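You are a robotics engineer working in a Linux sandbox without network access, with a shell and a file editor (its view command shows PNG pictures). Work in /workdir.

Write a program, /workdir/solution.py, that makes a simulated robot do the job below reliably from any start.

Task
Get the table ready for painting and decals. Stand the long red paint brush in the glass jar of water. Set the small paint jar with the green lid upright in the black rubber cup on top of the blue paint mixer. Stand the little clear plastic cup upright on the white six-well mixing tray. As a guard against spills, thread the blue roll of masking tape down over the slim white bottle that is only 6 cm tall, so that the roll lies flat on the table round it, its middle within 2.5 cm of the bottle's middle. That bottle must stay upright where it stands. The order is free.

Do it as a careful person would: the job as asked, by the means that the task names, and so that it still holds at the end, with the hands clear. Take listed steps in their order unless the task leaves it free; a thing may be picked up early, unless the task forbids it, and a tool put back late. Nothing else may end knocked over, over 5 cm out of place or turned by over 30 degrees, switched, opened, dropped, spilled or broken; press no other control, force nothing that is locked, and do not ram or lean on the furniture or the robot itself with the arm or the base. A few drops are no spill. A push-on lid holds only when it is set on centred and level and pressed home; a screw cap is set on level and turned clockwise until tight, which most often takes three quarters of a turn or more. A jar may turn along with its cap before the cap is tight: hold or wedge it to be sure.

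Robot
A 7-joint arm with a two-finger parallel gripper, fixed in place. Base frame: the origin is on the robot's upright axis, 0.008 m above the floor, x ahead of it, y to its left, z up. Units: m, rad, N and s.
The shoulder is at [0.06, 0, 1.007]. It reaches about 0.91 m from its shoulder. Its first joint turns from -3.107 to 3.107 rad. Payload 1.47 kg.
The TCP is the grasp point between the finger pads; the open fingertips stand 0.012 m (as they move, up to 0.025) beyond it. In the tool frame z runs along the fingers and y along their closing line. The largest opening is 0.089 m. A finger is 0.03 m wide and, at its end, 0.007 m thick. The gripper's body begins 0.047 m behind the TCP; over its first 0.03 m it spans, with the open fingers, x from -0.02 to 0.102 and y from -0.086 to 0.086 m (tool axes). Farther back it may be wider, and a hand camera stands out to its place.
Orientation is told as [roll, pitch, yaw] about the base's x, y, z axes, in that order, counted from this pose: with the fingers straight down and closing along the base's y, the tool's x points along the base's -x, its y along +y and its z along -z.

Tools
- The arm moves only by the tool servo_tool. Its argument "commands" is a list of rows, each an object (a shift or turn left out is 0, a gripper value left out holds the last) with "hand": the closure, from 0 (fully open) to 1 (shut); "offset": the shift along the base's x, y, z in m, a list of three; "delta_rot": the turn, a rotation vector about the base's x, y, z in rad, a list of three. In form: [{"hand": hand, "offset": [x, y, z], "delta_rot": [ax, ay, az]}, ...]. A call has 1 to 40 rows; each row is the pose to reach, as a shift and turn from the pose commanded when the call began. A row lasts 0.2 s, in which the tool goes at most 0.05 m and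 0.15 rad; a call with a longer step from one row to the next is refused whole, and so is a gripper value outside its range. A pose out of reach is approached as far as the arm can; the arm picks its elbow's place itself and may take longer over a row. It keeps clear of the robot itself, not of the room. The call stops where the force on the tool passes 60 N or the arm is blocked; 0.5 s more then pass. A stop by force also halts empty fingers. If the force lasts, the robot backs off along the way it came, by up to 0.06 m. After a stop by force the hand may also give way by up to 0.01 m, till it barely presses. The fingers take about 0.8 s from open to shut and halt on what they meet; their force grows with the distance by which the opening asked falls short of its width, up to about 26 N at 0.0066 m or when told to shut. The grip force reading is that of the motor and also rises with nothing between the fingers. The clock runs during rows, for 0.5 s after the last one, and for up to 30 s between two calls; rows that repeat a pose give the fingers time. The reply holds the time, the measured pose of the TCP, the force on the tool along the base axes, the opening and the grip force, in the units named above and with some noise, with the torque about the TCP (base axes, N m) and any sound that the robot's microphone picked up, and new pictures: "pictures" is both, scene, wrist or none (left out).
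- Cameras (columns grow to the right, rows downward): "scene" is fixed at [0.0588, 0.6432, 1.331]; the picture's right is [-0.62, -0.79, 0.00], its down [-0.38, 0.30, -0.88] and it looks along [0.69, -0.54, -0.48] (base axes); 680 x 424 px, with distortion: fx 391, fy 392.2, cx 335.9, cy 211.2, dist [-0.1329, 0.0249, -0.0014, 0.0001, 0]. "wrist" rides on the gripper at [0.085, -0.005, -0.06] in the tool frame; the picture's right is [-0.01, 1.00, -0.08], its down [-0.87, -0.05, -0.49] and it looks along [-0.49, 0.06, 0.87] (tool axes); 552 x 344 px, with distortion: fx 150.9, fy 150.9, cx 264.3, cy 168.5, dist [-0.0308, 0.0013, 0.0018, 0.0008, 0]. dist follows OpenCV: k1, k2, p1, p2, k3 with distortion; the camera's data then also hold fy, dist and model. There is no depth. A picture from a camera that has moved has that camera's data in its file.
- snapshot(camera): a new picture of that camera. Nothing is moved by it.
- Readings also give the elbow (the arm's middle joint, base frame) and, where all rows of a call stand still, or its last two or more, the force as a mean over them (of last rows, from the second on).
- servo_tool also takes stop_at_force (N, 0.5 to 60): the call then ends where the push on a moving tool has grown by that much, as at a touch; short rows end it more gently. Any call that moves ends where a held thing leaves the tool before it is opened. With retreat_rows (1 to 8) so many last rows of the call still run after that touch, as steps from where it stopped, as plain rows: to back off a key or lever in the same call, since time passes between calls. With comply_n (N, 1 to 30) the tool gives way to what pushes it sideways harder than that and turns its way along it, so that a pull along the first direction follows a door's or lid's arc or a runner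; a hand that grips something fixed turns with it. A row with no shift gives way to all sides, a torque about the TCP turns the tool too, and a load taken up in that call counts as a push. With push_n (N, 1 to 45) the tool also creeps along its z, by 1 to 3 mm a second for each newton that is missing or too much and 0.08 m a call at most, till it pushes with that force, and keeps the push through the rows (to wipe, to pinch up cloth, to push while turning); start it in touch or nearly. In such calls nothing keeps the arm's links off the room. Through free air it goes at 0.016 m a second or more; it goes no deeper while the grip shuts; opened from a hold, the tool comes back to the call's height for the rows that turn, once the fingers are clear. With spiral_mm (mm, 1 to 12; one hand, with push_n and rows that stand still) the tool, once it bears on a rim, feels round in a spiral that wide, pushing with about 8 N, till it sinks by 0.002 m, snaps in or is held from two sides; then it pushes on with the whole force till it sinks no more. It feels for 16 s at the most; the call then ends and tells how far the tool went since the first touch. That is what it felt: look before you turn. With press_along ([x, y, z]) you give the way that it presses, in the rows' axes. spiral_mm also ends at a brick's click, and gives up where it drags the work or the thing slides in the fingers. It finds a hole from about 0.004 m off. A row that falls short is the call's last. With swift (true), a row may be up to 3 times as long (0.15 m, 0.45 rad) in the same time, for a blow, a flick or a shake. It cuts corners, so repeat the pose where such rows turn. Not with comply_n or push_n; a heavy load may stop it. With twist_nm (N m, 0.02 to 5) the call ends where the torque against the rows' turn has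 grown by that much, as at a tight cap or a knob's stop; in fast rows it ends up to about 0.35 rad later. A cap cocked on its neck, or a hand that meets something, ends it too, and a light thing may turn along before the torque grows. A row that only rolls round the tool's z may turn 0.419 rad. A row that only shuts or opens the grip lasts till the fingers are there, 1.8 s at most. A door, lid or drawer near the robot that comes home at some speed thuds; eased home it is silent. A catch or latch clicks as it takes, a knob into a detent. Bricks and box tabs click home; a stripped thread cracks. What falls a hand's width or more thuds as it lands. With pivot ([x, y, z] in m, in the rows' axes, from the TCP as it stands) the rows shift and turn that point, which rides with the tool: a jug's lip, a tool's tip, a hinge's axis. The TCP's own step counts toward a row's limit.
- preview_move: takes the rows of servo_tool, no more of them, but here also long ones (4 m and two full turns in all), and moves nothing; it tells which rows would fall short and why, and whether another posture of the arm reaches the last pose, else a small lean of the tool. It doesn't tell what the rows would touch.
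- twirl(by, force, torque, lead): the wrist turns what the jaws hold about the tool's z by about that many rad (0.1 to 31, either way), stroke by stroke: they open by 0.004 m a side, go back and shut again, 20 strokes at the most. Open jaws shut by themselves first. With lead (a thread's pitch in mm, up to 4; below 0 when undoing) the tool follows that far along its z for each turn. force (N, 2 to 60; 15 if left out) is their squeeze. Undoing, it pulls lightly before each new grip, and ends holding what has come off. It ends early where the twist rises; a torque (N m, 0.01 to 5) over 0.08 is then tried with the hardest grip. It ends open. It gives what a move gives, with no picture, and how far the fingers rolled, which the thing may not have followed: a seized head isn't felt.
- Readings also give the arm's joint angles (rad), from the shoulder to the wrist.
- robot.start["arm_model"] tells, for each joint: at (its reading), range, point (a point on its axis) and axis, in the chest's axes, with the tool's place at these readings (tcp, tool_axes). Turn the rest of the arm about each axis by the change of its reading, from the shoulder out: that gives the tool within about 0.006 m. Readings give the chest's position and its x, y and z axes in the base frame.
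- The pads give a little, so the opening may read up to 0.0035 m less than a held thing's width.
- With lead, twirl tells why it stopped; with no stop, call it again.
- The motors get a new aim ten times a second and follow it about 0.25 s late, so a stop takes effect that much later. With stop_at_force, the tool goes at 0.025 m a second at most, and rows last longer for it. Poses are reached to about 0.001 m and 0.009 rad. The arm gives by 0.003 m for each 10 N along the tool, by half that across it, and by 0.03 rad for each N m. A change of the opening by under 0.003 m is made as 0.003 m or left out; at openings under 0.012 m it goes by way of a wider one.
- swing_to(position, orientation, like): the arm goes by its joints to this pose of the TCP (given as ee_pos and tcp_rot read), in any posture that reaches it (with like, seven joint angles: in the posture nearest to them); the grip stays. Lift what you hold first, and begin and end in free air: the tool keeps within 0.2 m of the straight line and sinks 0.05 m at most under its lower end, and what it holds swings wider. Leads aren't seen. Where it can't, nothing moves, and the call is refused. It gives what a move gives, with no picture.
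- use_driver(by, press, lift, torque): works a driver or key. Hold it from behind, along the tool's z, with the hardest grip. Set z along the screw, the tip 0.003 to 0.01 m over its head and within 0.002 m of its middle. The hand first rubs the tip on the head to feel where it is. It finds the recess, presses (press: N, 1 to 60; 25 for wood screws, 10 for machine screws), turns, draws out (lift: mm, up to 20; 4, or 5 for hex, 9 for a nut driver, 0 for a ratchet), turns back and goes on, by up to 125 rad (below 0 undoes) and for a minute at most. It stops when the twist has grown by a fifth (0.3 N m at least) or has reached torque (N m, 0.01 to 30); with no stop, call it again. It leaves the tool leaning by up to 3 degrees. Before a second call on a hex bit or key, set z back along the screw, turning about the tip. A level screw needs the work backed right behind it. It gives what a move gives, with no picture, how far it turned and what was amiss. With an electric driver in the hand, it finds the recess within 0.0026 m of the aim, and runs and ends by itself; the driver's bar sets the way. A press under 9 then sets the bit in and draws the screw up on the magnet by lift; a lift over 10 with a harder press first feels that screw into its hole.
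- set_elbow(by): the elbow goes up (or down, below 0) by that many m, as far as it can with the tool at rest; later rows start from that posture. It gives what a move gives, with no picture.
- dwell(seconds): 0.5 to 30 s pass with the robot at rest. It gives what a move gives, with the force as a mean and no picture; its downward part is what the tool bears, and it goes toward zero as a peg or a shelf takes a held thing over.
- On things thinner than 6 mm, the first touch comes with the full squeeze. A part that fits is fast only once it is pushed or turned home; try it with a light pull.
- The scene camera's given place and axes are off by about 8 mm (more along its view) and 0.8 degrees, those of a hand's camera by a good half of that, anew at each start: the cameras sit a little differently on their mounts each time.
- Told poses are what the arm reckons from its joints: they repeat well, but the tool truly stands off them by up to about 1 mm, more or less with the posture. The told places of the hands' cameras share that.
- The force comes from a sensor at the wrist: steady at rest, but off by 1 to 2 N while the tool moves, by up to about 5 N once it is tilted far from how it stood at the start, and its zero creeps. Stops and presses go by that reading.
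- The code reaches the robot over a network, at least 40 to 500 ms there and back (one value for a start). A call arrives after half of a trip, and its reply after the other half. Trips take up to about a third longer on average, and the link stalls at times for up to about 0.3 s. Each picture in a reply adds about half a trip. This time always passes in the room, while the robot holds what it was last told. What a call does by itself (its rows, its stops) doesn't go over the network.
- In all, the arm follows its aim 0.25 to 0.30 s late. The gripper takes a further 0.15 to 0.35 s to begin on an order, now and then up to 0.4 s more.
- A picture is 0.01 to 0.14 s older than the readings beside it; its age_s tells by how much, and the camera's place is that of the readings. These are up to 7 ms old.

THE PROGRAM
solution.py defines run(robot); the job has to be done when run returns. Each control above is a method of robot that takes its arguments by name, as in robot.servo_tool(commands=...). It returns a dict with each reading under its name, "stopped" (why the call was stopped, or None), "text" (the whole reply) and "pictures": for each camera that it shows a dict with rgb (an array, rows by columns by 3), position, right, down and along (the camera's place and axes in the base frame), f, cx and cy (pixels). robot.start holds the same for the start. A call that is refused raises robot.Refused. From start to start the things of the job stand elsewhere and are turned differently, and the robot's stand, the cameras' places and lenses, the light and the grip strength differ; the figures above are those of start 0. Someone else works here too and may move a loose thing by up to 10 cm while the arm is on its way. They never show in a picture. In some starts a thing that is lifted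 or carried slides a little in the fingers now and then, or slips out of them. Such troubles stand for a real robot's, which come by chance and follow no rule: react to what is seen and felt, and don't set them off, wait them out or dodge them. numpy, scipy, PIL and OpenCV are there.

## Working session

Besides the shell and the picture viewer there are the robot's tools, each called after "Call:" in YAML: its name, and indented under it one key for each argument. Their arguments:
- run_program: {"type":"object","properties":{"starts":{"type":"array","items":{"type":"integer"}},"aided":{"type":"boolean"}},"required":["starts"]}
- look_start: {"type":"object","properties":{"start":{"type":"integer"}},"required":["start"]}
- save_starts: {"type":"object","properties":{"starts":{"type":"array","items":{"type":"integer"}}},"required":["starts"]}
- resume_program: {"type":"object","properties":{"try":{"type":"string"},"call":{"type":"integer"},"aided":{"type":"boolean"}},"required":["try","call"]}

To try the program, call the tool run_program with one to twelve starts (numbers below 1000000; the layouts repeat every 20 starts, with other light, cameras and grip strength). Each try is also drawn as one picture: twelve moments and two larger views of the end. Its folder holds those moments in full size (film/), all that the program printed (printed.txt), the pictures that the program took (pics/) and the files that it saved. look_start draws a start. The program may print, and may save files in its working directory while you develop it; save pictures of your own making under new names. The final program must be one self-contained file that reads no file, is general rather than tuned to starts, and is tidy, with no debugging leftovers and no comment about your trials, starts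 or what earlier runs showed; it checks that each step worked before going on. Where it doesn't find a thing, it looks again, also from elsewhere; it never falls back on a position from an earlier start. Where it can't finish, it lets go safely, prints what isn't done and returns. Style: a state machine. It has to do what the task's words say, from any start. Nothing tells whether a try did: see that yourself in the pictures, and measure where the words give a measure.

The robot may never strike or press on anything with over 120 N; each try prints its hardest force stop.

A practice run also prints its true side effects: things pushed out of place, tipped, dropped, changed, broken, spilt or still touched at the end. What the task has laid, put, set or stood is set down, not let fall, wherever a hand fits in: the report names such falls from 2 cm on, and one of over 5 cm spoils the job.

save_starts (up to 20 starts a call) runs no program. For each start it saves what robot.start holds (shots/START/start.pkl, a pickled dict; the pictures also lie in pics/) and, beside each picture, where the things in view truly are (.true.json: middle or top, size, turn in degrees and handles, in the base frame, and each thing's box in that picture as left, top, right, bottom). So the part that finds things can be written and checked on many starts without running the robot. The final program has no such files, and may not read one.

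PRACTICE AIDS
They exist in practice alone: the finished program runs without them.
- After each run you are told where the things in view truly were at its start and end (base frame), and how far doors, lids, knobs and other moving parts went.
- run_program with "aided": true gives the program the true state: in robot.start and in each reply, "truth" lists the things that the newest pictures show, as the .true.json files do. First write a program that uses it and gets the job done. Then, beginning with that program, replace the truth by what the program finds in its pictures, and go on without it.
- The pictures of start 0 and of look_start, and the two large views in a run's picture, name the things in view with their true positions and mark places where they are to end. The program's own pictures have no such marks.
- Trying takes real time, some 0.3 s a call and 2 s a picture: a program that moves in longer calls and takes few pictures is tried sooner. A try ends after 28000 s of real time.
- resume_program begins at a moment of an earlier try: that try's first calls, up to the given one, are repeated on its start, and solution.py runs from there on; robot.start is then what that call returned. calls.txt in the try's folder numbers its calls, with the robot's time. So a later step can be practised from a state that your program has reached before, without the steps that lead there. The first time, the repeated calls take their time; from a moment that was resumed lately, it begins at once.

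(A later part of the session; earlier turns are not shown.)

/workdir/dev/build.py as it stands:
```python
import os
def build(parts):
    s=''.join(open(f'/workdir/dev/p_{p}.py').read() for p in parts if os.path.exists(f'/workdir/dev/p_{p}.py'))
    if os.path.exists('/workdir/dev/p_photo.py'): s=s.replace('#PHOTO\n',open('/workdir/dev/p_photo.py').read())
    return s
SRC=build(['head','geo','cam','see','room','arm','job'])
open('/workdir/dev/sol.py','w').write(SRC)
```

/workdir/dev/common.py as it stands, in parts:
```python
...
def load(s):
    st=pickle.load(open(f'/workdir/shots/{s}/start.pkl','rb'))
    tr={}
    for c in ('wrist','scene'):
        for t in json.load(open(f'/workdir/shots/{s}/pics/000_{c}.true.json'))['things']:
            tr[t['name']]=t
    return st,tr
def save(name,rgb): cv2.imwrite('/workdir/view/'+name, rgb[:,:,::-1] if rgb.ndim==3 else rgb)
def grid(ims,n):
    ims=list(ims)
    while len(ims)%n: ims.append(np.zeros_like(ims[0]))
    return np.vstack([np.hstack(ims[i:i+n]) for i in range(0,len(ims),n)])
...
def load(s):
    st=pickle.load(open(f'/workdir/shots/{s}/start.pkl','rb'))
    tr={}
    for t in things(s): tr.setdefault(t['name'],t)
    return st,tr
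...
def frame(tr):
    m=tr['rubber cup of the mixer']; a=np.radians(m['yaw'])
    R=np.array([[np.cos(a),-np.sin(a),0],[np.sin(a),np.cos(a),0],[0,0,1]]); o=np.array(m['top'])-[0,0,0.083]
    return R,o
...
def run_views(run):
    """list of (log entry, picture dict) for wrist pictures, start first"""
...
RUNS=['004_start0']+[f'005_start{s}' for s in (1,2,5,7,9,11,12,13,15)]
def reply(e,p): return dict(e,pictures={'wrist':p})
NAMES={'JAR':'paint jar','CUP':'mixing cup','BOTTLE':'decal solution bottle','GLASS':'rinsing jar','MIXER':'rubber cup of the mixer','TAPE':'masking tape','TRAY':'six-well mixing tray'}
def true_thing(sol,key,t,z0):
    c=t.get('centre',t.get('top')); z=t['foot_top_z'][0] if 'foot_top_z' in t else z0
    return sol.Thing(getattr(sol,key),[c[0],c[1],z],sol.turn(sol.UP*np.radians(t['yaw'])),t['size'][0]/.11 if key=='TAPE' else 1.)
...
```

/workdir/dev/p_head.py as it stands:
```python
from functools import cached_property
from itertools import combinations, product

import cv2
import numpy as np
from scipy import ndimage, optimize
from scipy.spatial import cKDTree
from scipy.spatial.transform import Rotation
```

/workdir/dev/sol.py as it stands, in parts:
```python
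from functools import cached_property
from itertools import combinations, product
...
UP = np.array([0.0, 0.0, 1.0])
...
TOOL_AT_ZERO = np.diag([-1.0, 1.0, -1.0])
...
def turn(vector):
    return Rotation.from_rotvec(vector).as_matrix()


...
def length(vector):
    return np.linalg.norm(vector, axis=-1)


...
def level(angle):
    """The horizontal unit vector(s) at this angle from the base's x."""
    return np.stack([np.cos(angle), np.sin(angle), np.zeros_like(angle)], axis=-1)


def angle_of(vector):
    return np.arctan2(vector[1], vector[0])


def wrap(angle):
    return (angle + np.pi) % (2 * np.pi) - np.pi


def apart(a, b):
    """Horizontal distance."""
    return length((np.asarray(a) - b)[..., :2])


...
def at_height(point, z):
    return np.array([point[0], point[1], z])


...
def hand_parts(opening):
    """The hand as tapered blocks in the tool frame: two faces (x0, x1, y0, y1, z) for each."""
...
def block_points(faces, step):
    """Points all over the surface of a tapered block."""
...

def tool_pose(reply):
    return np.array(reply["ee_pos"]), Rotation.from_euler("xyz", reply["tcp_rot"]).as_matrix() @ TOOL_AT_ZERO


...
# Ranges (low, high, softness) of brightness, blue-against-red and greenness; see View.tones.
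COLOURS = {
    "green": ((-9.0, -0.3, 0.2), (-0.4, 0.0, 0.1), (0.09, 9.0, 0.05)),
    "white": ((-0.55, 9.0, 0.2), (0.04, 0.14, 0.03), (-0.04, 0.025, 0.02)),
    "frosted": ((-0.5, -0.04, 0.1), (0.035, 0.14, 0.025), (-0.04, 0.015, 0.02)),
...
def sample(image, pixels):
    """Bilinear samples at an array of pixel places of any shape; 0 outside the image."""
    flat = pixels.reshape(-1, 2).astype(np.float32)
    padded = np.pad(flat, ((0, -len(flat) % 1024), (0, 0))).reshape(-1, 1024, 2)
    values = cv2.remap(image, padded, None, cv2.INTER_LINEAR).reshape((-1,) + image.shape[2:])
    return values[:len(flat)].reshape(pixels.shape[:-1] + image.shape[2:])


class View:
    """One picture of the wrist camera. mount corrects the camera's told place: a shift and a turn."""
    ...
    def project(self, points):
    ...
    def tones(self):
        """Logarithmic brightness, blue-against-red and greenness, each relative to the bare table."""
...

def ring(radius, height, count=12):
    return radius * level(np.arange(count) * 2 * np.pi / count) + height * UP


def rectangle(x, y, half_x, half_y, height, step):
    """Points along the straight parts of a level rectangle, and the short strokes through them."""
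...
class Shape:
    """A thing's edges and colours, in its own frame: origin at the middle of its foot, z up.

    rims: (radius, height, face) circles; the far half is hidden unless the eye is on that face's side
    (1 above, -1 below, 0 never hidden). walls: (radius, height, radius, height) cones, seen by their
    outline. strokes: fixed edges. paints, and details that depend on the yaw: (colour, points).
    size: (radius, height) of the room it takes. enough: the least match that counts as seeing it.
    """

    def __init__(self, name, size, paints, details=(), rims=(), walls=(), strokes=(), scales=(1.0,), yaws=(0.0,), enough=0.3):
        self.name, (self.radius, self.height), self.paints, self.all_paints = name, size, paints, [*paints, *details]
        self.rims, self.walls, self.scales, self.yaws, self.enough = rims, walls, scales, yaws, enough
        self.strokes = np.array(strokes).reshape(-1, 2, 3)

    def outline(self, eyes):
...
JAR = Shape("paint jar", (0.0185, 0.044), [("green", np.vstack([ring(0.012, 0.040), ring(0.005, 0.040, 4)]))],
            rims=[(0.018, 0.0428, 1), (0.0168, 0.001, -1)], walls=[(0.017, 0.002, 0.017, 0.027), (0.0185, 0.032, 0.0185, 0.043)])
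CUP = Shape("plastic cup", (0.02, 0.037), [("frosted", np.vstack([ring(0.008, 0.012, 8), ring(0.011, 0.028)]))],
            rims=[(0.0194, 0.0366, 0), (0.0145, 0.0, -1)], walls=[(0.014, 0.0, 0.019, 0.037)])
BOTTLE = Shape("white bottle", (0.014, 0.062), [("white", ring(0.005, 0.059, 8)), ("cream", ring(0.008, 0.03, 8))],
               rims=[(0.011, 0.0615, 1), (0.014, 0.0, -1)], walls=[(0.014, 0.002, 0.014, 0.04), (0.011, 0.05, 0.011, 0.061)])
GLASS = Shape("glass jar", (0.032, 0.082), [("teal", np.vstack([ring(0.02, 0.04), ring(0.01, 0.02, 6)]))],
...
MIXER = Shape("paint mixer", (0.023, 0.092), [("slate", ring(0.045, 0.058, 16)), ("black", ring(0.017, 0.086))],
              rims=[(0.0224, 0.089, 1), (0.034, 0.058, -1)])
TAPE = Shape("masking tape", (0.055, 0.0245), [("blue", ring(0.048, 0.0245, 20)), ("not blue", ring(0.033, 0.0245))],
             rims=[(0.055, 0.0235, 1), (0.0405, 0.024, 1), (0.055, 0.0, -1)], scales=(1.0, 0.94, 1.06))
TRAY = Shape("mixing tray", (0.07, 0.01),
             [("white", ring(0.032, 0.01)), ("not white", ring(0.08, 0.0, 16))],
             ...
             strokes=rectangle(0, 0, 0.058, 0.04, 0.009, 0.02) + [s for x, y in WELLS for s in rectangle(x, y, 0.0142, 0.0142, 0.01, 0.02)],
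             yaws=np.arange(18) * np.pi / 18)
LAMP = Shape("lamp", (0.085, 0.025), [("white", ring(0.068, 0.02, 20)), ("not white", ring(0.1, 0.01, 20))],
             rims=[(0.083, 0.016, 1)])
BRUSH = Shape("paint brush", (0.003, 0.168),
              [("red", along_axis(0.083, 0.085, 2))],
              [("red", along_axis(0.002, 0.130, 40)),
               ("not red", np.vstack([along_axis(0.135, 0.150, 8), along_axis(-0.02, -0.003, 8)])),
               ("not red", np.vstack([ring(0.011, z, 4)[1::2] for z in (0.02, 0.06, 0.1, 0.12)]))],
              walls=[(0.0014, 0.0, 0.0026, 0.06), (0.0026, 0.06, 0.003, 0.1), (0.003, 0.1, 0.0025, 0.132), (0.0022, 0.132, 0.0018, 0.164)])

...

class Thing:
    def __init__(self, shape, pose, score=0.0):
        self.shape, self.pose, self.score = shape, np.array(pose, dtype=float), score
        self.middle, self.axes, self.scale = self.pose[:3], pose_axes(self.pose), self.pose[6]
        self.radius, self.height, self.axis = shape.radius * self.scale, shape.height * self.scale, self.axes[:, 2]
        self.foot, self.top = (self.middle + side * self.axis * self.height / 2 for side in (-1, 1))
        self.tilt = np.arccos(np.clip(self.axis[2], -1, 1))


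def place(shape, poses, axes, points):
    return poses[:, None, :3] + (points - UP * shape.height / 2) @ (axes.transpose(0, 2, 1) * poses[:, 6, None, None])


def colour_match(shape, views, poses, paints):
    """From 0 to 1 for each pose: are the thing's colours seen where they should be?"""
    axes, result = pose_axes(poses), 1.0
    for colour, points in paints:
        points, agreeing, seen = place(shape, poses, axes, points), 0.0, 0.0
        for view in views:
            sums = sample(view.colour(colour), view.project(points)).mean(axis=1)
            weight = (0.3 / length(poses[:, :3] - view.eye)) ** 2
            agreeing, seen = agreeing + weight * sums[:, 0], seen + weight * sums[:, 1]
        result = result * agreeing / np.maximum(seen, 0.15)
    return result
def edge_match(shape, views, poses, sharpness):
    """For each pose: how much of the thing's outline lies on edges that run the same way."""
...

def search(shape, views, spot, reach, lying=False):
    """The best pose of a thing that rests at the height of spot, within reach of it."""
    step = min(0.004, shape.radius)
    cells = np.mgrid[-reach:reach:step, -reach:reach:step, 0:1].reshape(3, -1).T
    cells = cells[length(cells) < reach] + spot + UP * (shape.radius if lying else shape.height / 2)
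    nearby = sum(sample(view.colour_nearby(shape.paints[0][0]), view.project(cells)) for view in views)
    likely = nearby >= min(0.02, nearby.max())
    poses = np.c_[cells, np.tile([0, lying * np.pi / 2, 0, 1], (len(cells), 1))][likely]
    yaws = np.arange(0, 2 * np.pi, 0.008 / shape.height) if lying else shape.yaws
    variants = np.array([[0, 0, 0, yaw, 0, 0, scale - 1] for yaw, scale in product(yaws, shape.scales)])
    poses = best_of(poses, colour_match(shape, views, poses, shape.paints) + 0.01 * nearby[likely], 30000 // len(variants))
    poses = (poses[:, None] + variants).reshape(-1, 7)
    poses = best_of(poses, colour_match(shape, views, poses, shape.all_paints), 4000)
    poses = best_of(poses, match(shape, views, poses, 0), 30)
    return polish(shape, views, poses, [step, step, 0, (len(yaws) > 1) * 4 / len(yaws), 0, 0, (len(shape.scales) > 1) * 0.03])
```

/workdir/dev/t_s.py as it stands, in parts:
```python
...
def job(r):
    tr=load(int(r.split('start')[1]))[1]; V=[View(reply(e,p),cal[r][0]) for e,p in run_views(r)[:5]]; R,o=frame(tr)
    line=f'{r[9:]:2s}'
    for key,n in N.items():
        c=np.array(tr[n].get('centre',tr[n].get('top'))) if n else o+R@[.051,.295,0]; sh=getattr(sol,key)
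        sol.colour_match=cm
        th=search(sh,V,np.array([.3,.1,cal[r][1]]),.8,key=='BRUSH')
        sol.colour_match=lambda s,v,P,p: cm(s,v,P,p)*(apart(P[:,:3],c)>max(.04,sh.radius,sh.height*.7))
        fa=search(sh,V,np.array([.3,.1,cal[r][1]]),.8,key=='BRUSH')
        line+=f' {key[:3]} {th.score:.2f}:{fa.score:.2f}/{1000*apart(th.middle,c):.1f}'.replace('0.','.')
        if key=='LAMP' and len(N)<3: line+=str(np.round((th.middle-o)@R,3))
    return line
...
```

```bash
cd /workdir/dev; cat > t_c.py <<'E'
import build,sol,time,sys
from sol import *
from common import *
from multiprocessing import Pool
cv2.setNumThreads(1)
cal=pickle.load(open('cal.pkl','rb'))
N=dict(NAMES,BRUSH='paint brush')
def job(r):
    tr=load(int(r.split('start')[1]))[1]; RV=run_views(r); z0=tr['masking tape']['foot_top_z'][0]
    line=f'{r[9:]:2s}'
    if len(RV)<37: return line+' short'
    for key,k,h in (('BRUSH',5,0),('GLASS',9,0),('JAR',15,0),('JAR',16,0),('MIXER',17,0),('MIXER',18,0),('JAR',21,.083),('CUP',22,0),('TRAY',24,0),('CUP',27,.01),('CUP',28,.01),('TAPE',29,0),('BOTTLE',32,0),('TAPE',35,0),('BOTTLE',35,0)):
        e,p=RV[k]; v=View(reply(e,p),cal[r][0]); T=[np.array(t.get('centre',t.get('top'))) for t in e['truth'] if t['name']==N[key]]
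        if not T: line+=f' {key[:3]}{k} --'; continue
        c=min(T,key=lambda c:apart(c,v.tcp))
        th=search(getattr(sol,key),[v],at_height(c,z0+h),.13,key=='BRUSH')
        d=(th.middle-c)@turn(UP*angle_of(v.tool[:,0]))*1000
        line+=f' {key[:3]}{k} {th.score:.2f}'.replace('0.','.')+f'/{d[0]:.0f},{d[1]:.0f}'
    return line
with Pool(2) as P:
    for l in P.imap(job,RUNS): print(l)
E
export OMP_NUM_THREADS=1 OPENBLAS_NUM_THREADS=1; time python t_c.py
```

```text
0  BRU5 .90/-2,-0 GLA9 .01/7,58 JAR15 .91/1,0 JAR16 .79/0,0 MIX17 .95/-1,-0 MIX18 .32/2,1 JAR21 .90/1,0 CUP22 .78/-0,-0 TRA24 .55/1,1 CUP27 .64/-0,1 CUP28 .42/46,-9 TAP29 .99/-0,1 BOT32 .10/-0,-0 TAP35 .93/-0,-1 BOT35 .57/0,-0
1  BRU5 .84/-2,-1 GLA9 .03/50,-135 JAR15 .88/1,-1 JAR16 .66/2,-1 MIX17 .92/-1,-1 MIX18 .32/1,-2 JAR21 .90/1,-0 CUP22 .68/-1,-1 TRA24 .57/-2,-2 CUP27 .65/-0,-2 CUP28 .44/-22,7 TAP29 .99/0,-0 BOT32 .38/-2,-2 TAP35 .88/-1,-1 BOT35 .51/0,-1
2  BRU5 .87/-1,-1 GLA9 .20/95,83 JAR15 .90/1,0 JAR16 .77/1,-1 MIX17 .95/-1,-0 MIX18 .31/1,-1 JAR21 .84/0,-1 CUP22 .56/-2,0 TRA24 .58/-0,-0 CUP27 .00/-111,-68 CUP28 .00/-110,-68 TAP29 .99/0,1 BOT32 .06/-2,-0 TAP35 .96/-0,1 BOT35 .51/-0,-1
5  BRU5 .88/-3,0 GLA9 .09/80,64 JAR15 .87/0,-0 JAR16 .80/-0,0 MIX17 .90/0,0 MIX18 .24/3,-0 JAR21 .83/0,0 CUP22 .62/-1,1 TRA24 .62/0,-0 CUP27 .58/0,1 CUP28 .61/-0,0 TAP29 .98/-1,0 BOT32 .39/0,-1 TAP35 .95/0,0 BOT35 .39/0,-0
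7  BRU5 .91/-2,-1 GLA9 .24/101,41 JAR15 .93/1,1 JAR16 .82/1,-0 MIX17 .96/-0,0 MIX18 .26/2,0 JAR21 .92/1,-0 CUP22 .79/1,1 TRA24 .59/0,1 CUP27 .59/0,-1 CUP28 .55/1,4 TAP29 .99/1,0 BOT32 .32/-2,0 TAP35 .99/0,0 BOT35 .53/-0,0
9  BRU5 .92/-3,-1 GLA9 .52/16,-3 JAR15 .92/0,-0 JAR16 .85/0,1 MIX17 .94/-0,-1 MIX18 .29/0,1 JAR21 .89/1,-2 CUP22 .78/-0,0 TRA24 .65/1,0 CUP27 .58/-0,1 CUP28 .55/-0,1 TAP29 .99/0,-1 BOT32 .22/-1,1 TAP35 .88/1,-0 BOT35 .43/-0,-2
11 BRU5 .95/-3,0 GLA9 .02/108,46 JAR15 .89/1,-0 JAR16 .79/1,-0 MIX17 .94/-1,1 MIX18 .27/3,0 JAR21 .91/2,0 CUP22 .80/-0,-0 TRA24 .62/-0,0 CUP27 .00/-108,71 CUP28 .00/-108,72 TAP29 .99/0,1 BOT32 .04/38,11 TAP35 .60/-1,1 BOT35 .06/28,11
12 BRU5 .89/-3,-0 GLA9 .27/64,105 JAR15 .88/1,-1 JAR16 .81/1,-0 MIX17 .94/-1,-0 MIX18 .27/2,0 JAR21 .91/1,0 CUP22 .84/2,-0 TRA24 .56/-1,-0 CUP27 .64/-0,1 CUP28 .43/43,12 TAP29 .99/-1,0 BOT32 .25/-1,0 TAP35 .98/-0,-0 BOT35 .51/-1,-1
13 BRU5 .94/-3,1 GLA9 .11/116,53 JAR15 .91/0,1 JAR16 .87/-1,0 MIX17 .94/-1,1 MIX18 .31/-0,1 JAR21 .89/1,1 CUP22 .81/0,1 TRA24 .60/-0,2 CUP27 .65/0,1 CUP28 .49/43,-11 TAP29 .99/0,1 BOT32 .18/-1,1 TAP35 .87/0,2 BOT35 .49/-0,1
15 BRU5 .93/-3,0 GLA9 .02/-20,61 JAR15 .89/0,0 JAR16 .73/-0,-2 MIX17 .95/-2,-0 MIX18 .32/1,1 JAR21 .89/1,1 CUP22 .85/-0,1 TRA24 .58/-0,1 CUP27 .50/23,-32 CUP28 .63/19,-33 TAP29 .99/-1,1 BOT32 .10/-2,0 TAP35 .96/-0,1 BOT35 .44/-0,0
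real	0m15.652s
user	0m26.823s
sys	0m2.073s
```

```bash
cd /workdir/dev; python - <<'E'
from common import *
ims=[]
for r in ('005_start11','005_start12'):
    V=run_views(r)
    ims+=[cv2.resize(V[k][1]['rgb'],(345,215),interpolation=cv2.INTER_AREA) for k in (7,8,9,10,14,23,28,32)]
save('a.png',grid(ims,4))
E
```

```text
(no output)
```

View /workdir/view/a.png

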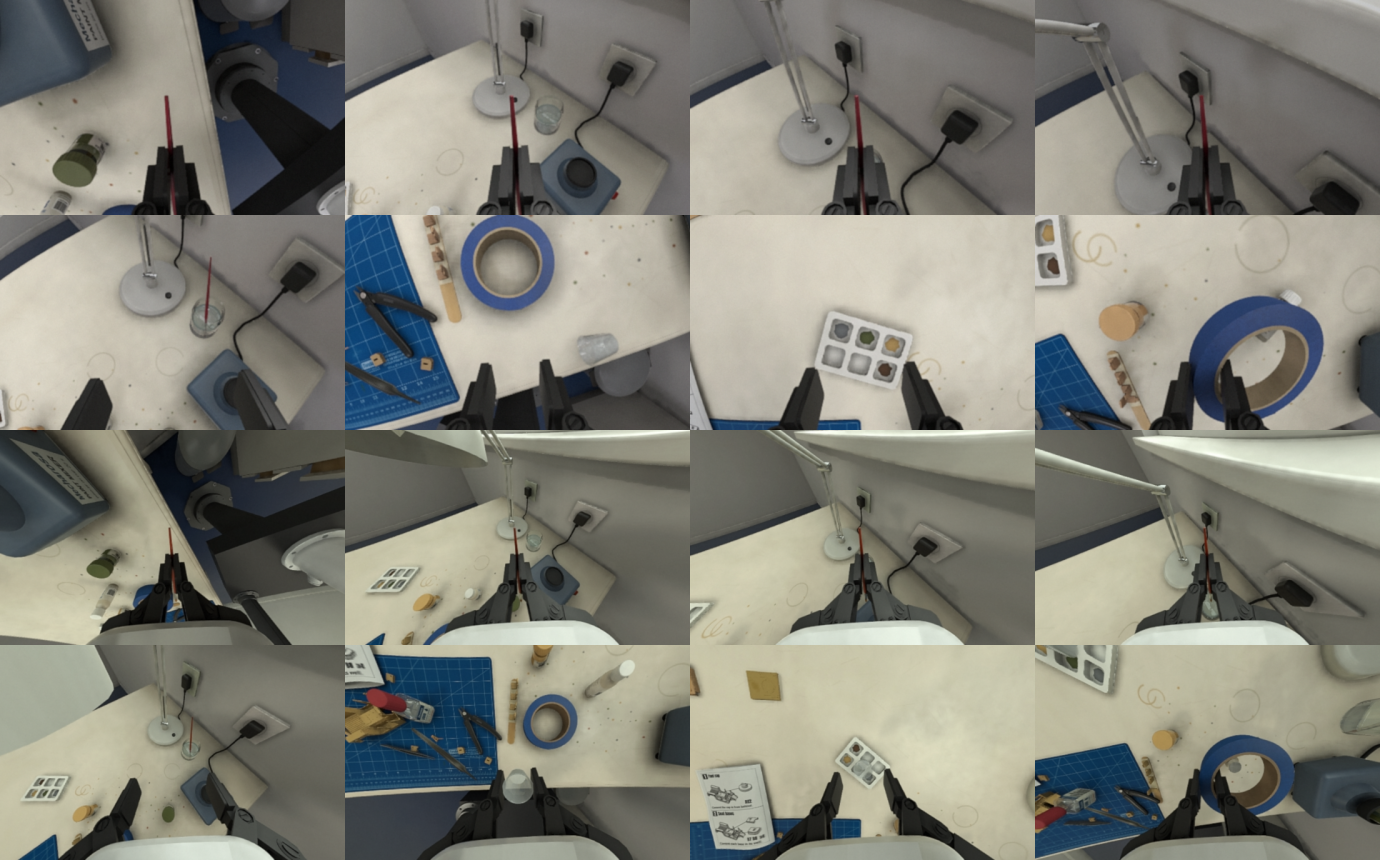

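```bash
cd /workdir/dev; python - <<'E'
s=open('p_see.py').read()
s=s.replace('''scales=(1.0,), yaws=(0.0,), enough=0.3):''','''scales=(1.0,), yaws=(0.0,),
                 flats=(0.0, 0.0), rests=(STANDING,), enough=0.4):''')
s=s.replace('''        self.strokes = np.array(strokes).reshape(-1, 2, 3)
''','''        self.strokes, self.flats, self.rests = np.array(strokes).reshape(-1, 2, 3), flats, rests
''')
s=s.replace('''size: (radius, height) of the room it takes. enough: the least match that counts as seeing it.''','''size: (radius, height) of the room it takes, drawn out to a rounded box by flats. rests: the pitches
    at which it may rest. enough: the least match that counts as seeing it.''')
s=s.replace('''def ring(radius''','''STANDING, LYING = 0.0, np.pi / 2


def ring(radius''',1)
s=s.replace('''(0.0185, 0.032, 0.0185, 0.043)])''','''(0.0185, 0.032, 0.0185, 0.043)],
            rests=(STANDING, LYING), enough=0.45)''')
s=s.replace('''walls=[(0.014, 0.0, 0.019, 0.037)])''','''walls=[(0.014, 0.0, 0.019, 0.037)],
            rests=(STANDING, LYING), enough=0.45)''')
s=s.replace('''(0.011, 0.05, 0.011, 0.061)])''','''(0.011, 0.05, 0.011, 0.061)],
               enough=0.3)''')
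s=s.replace('''TRAY = Shape("mixing tray", (0.07, 0.01),''','''TRAY = Shape("mixing tray", (0.005, 0.01),''').replace('''yaws=np.arange(18) * np.pi / 18)''','''yaws=np.arange(18) * np.pi / 18, flats=(0.053, 0.035), enough=0.25)''')
i=s.index('LAMP = Shape'); j=s.index('BRUSH = Shape')
s=s[:i]+'''LAMP = Shape("lamp", (0.085, 0.025), [("white", ring(0.068, 0.02, 20)), ("not white", ring(0.1, 0.01, 20))],
             rims=[(0.083, 0.016, 1)], enough=0.45)
SHADE = Shape("lamp shade", (0.09, 0.18), [])
HOUSING = Shape("mixer housing", (0.01, 0.062), [], strokes=rectangle(0, 0, 0.052, 0.057, 0.055, 0.015), flats=(0.045, 0.05))
'''+s[j:]
s=s.replace('''(0.0022, 0.132, 0.0018, 0.164)])''','''(0.0022, 0.132, 0.0018, 0.164)],
              rests=(LYING,), enough=0.35)''')
s=s.replace('''        self.tilt = np.arccos(np.clip(self.axis[2], -1, 1))
''','''        self.tilt = np.arccos(np.clip(self.axis[2], -1, 1))
        self.seen = score >= shape.enough

    def gap_to(self, points):
        """The least distance of the points from the thing; below 0 inside it."""
        local = np.abs((points - self.middle) @ self.axes)
        out = np.stack([length(np.maximum(local[:, :2] - self.shape.flats, 0)) - self.radius, local[:, 2] - self.height / 2])
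        return np.min(np.hypot(*np.maximum(out, 0)) + np.minimum(out.max(axis=0), 0))

    def hull(self):
        return self.foot + np.vstack([ring(self.radius, z) for z in np.linspace(0, self.height, 7)]) @ self.axes.T

    def carried(self, old, new):
        """The same round thing after riding with the tool from one pose to another."""
        rotation = new.axes @ old.axes.T
        return Thing(self.shape, pose_along(new.tcp + rotation @ (self.middle - old.tcp), rotation @ self.axis, self.scale))
''')
s=s.replace('''class Thing:''','''def pose_along(middle, axis, scale=1.0):
    return np.array([*middle, angle_of(axis), np.arccos(np.clip(axis[2], -1, 1)), 0.0, scale])


class Thing:''')
s=s.replace("def search(shape, views, spot, reach, lying=False):","def search(shape, views, spot, reach, pitch=STANDING):")
s=s.replace("    step = min(0.004, shape.radius)\n","    step, lying = min(0.004, shape.radius), pitch == LYING\n").replace("[0, lying * np.pi / 2, 0, 1]","[0, pitch, 0, 1]")
open('p_see.py','w').write(s)

s=open('p_cam.py').read()
s=s.replace('''    return np.array(reply["ee_pos"]), Rotation.from_euler("xyz", reply["tcp_rot"]).as_matrix() @ TOOL_AT_ZERO''','''    return Pose(np.array(reply["ee_pos"]), Rotation.from_euler("xyz", reply["tcp_rot"]).as_matrix() @ TOOL_AT_ZERO)''')
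s=s.replace('''def tool_pose(''','''@lru_cache(maxsize=None)
def hand_points(millimetres):
    return np.vstack([block_points(faces, 0.012) for faces in hand_parts(millimetres / 1000)])


class Pose(NamedTuple):
    """A pose of the tool."""

    tcp: np.ndarray
    axes: np.ndarray

    def shifted(self, shift):
        return Pose(self.tcp + shift, self.axes)

    def hand(self, opening):
        return self.tcp + hand_points(round(1000 * opening)) @ self.axes.T


def tool_pose(''')
s=s.replace('''COLOURS = {
''','''COLOURS = {
    "bare": ((-0.5, 9.0, 0.15), (-0.06, 0.04, 0.04), (-0.03, 0.03, 0.03)),
''')
open('p_cam.py','w').write(s)
s=open('p_head.py').read()
s=s.replace("import cached_property","import cached_property, lru_cache").replace("product\n","product\nfrom typing import NamedTuple\n")
open('p_head.py','w').write(s)
E
cat > t_m.py <<'E'
import build,sol,time,sys
from sol import *
from common import *
cal=pickle.load(open('cal.pkl','rb')); ims=[]
for r in RUNS:
    tr=load(int(r.split('start')[1]))[1]; RV=run_views(r); V=[View(reply(e,p),cal[r][0]) for e,p in RV[:5]]; R,o=frame(tr); z=cal[r][1]
    dl=[t for e,p in RV for t in e['truth'] if t['name']=='desk lamp'][0]
    lamp=search(LAMP,V,at_height(o+R@[.05,.29,0],z),.1)
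    yaws=np.arange(0,2*np.pi,.02); spots=lamp.foot+UP*.02+level(yaws)[:,None]*np.linspace(.047,.063,5)[:,None]
    dark=sum(sample(v.unhidden*np.maximum(cv2.morphologyEx(v.tones[...,0],cv2.MORPH_BLACKHAT,np.ones((11,11))),0),v.project(spots)).mean(1) for v in V)
    d=level(yaws[dark.argmax()]); tb=np.array(dl['centre'])+.102*level(np.radians(dl['yaw']+90))
    mixer=search(MIXER,V,at_height(o,z),.05)
    P=np.array([[*(mixer.foot+UP*.031),y,0,0,1] for y in np.arange(0,np.pi,.04)]); m=edge_match(HOUSING,V,P,0)
    print(r,'lamp',np.round((lamp.foot-tb)@R,3)[:2],'dir',round(np.degrees(wrap(angle_of(d)-np.radians(dl['yaw']-90)))),np.round((tb-o)@R,3)[:2],dl['size'],'box',round(np.degrees(wrap(2*(P[m.argmax(),3]-angle_of(R[:,0])))/2)),np.round([m.max(),np.median(m)],2))
    y,x=np.mgrid[-.11:.11:.001,-.11:.11:.001]; ims.append(sample(V[3].rgb,V[3].project(np.dstack([x,y,0*x+.02])@turn(UP*np.radians(dl['yaw'])).T+at_height(tb,z))))
save('a.png',grid(ims,5))
E
python t_m.py
```

```text
004_start0 lamp [-0.002 -0.001] dir 62 [0.05  0.292] [0.17, 0.374, 0.456] box 0 [0.73 0.2 ]
005_start1 lamp [-0.008 -0.004] dir 64 [0.05  0.293] [0.17, 0.374, 0.456] box 1 [0.8  0.25]
005_start2 lamp [-0.006 -0.003] dir 62 [0.051 0.292] [0.17, 0.374, 0.456] box 0 [0.73 0.21]
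005_start5 lamp [-0.006 -0.006] dir 60 [0.051 0.293] [0.17, 0.374, 0.456] box -2 [0.65 0.16]
005_start7 lamp [-0.003 -0.001] dir 60 [0.05  0.292] [0.17, 0.374, 0.456] box 0 [0.79 0.24]
005_start9 lamp [-0.002 -0.001] dir 60 [0.047 0.293] [0.17, 0.374, 0.456] box -1 [0.7  0.21]
005_start11 lamp [-0.002 -0.003] dir 61 [0.05  0.293] [0.17, 0.374, 0.456] box 2 [0.69 0.15]
005_start12 lamp [-0.007 -0.006] dir 62 [0.051 0.292] [0.17, 0.374, 0.456] box -1 [0.74 0.22]
005_start13 lamp [-0.006 -0.002] dir 60 [0.051 0.293] [0.17, 0.374, 0.456] box 1 [0.75 0.22]
005_start15 lamp [-0.008 -0.004] dir 64 [0.05  0.293] [0.17, 0.374, 0.456] box 2 [0.69 0.22]
```

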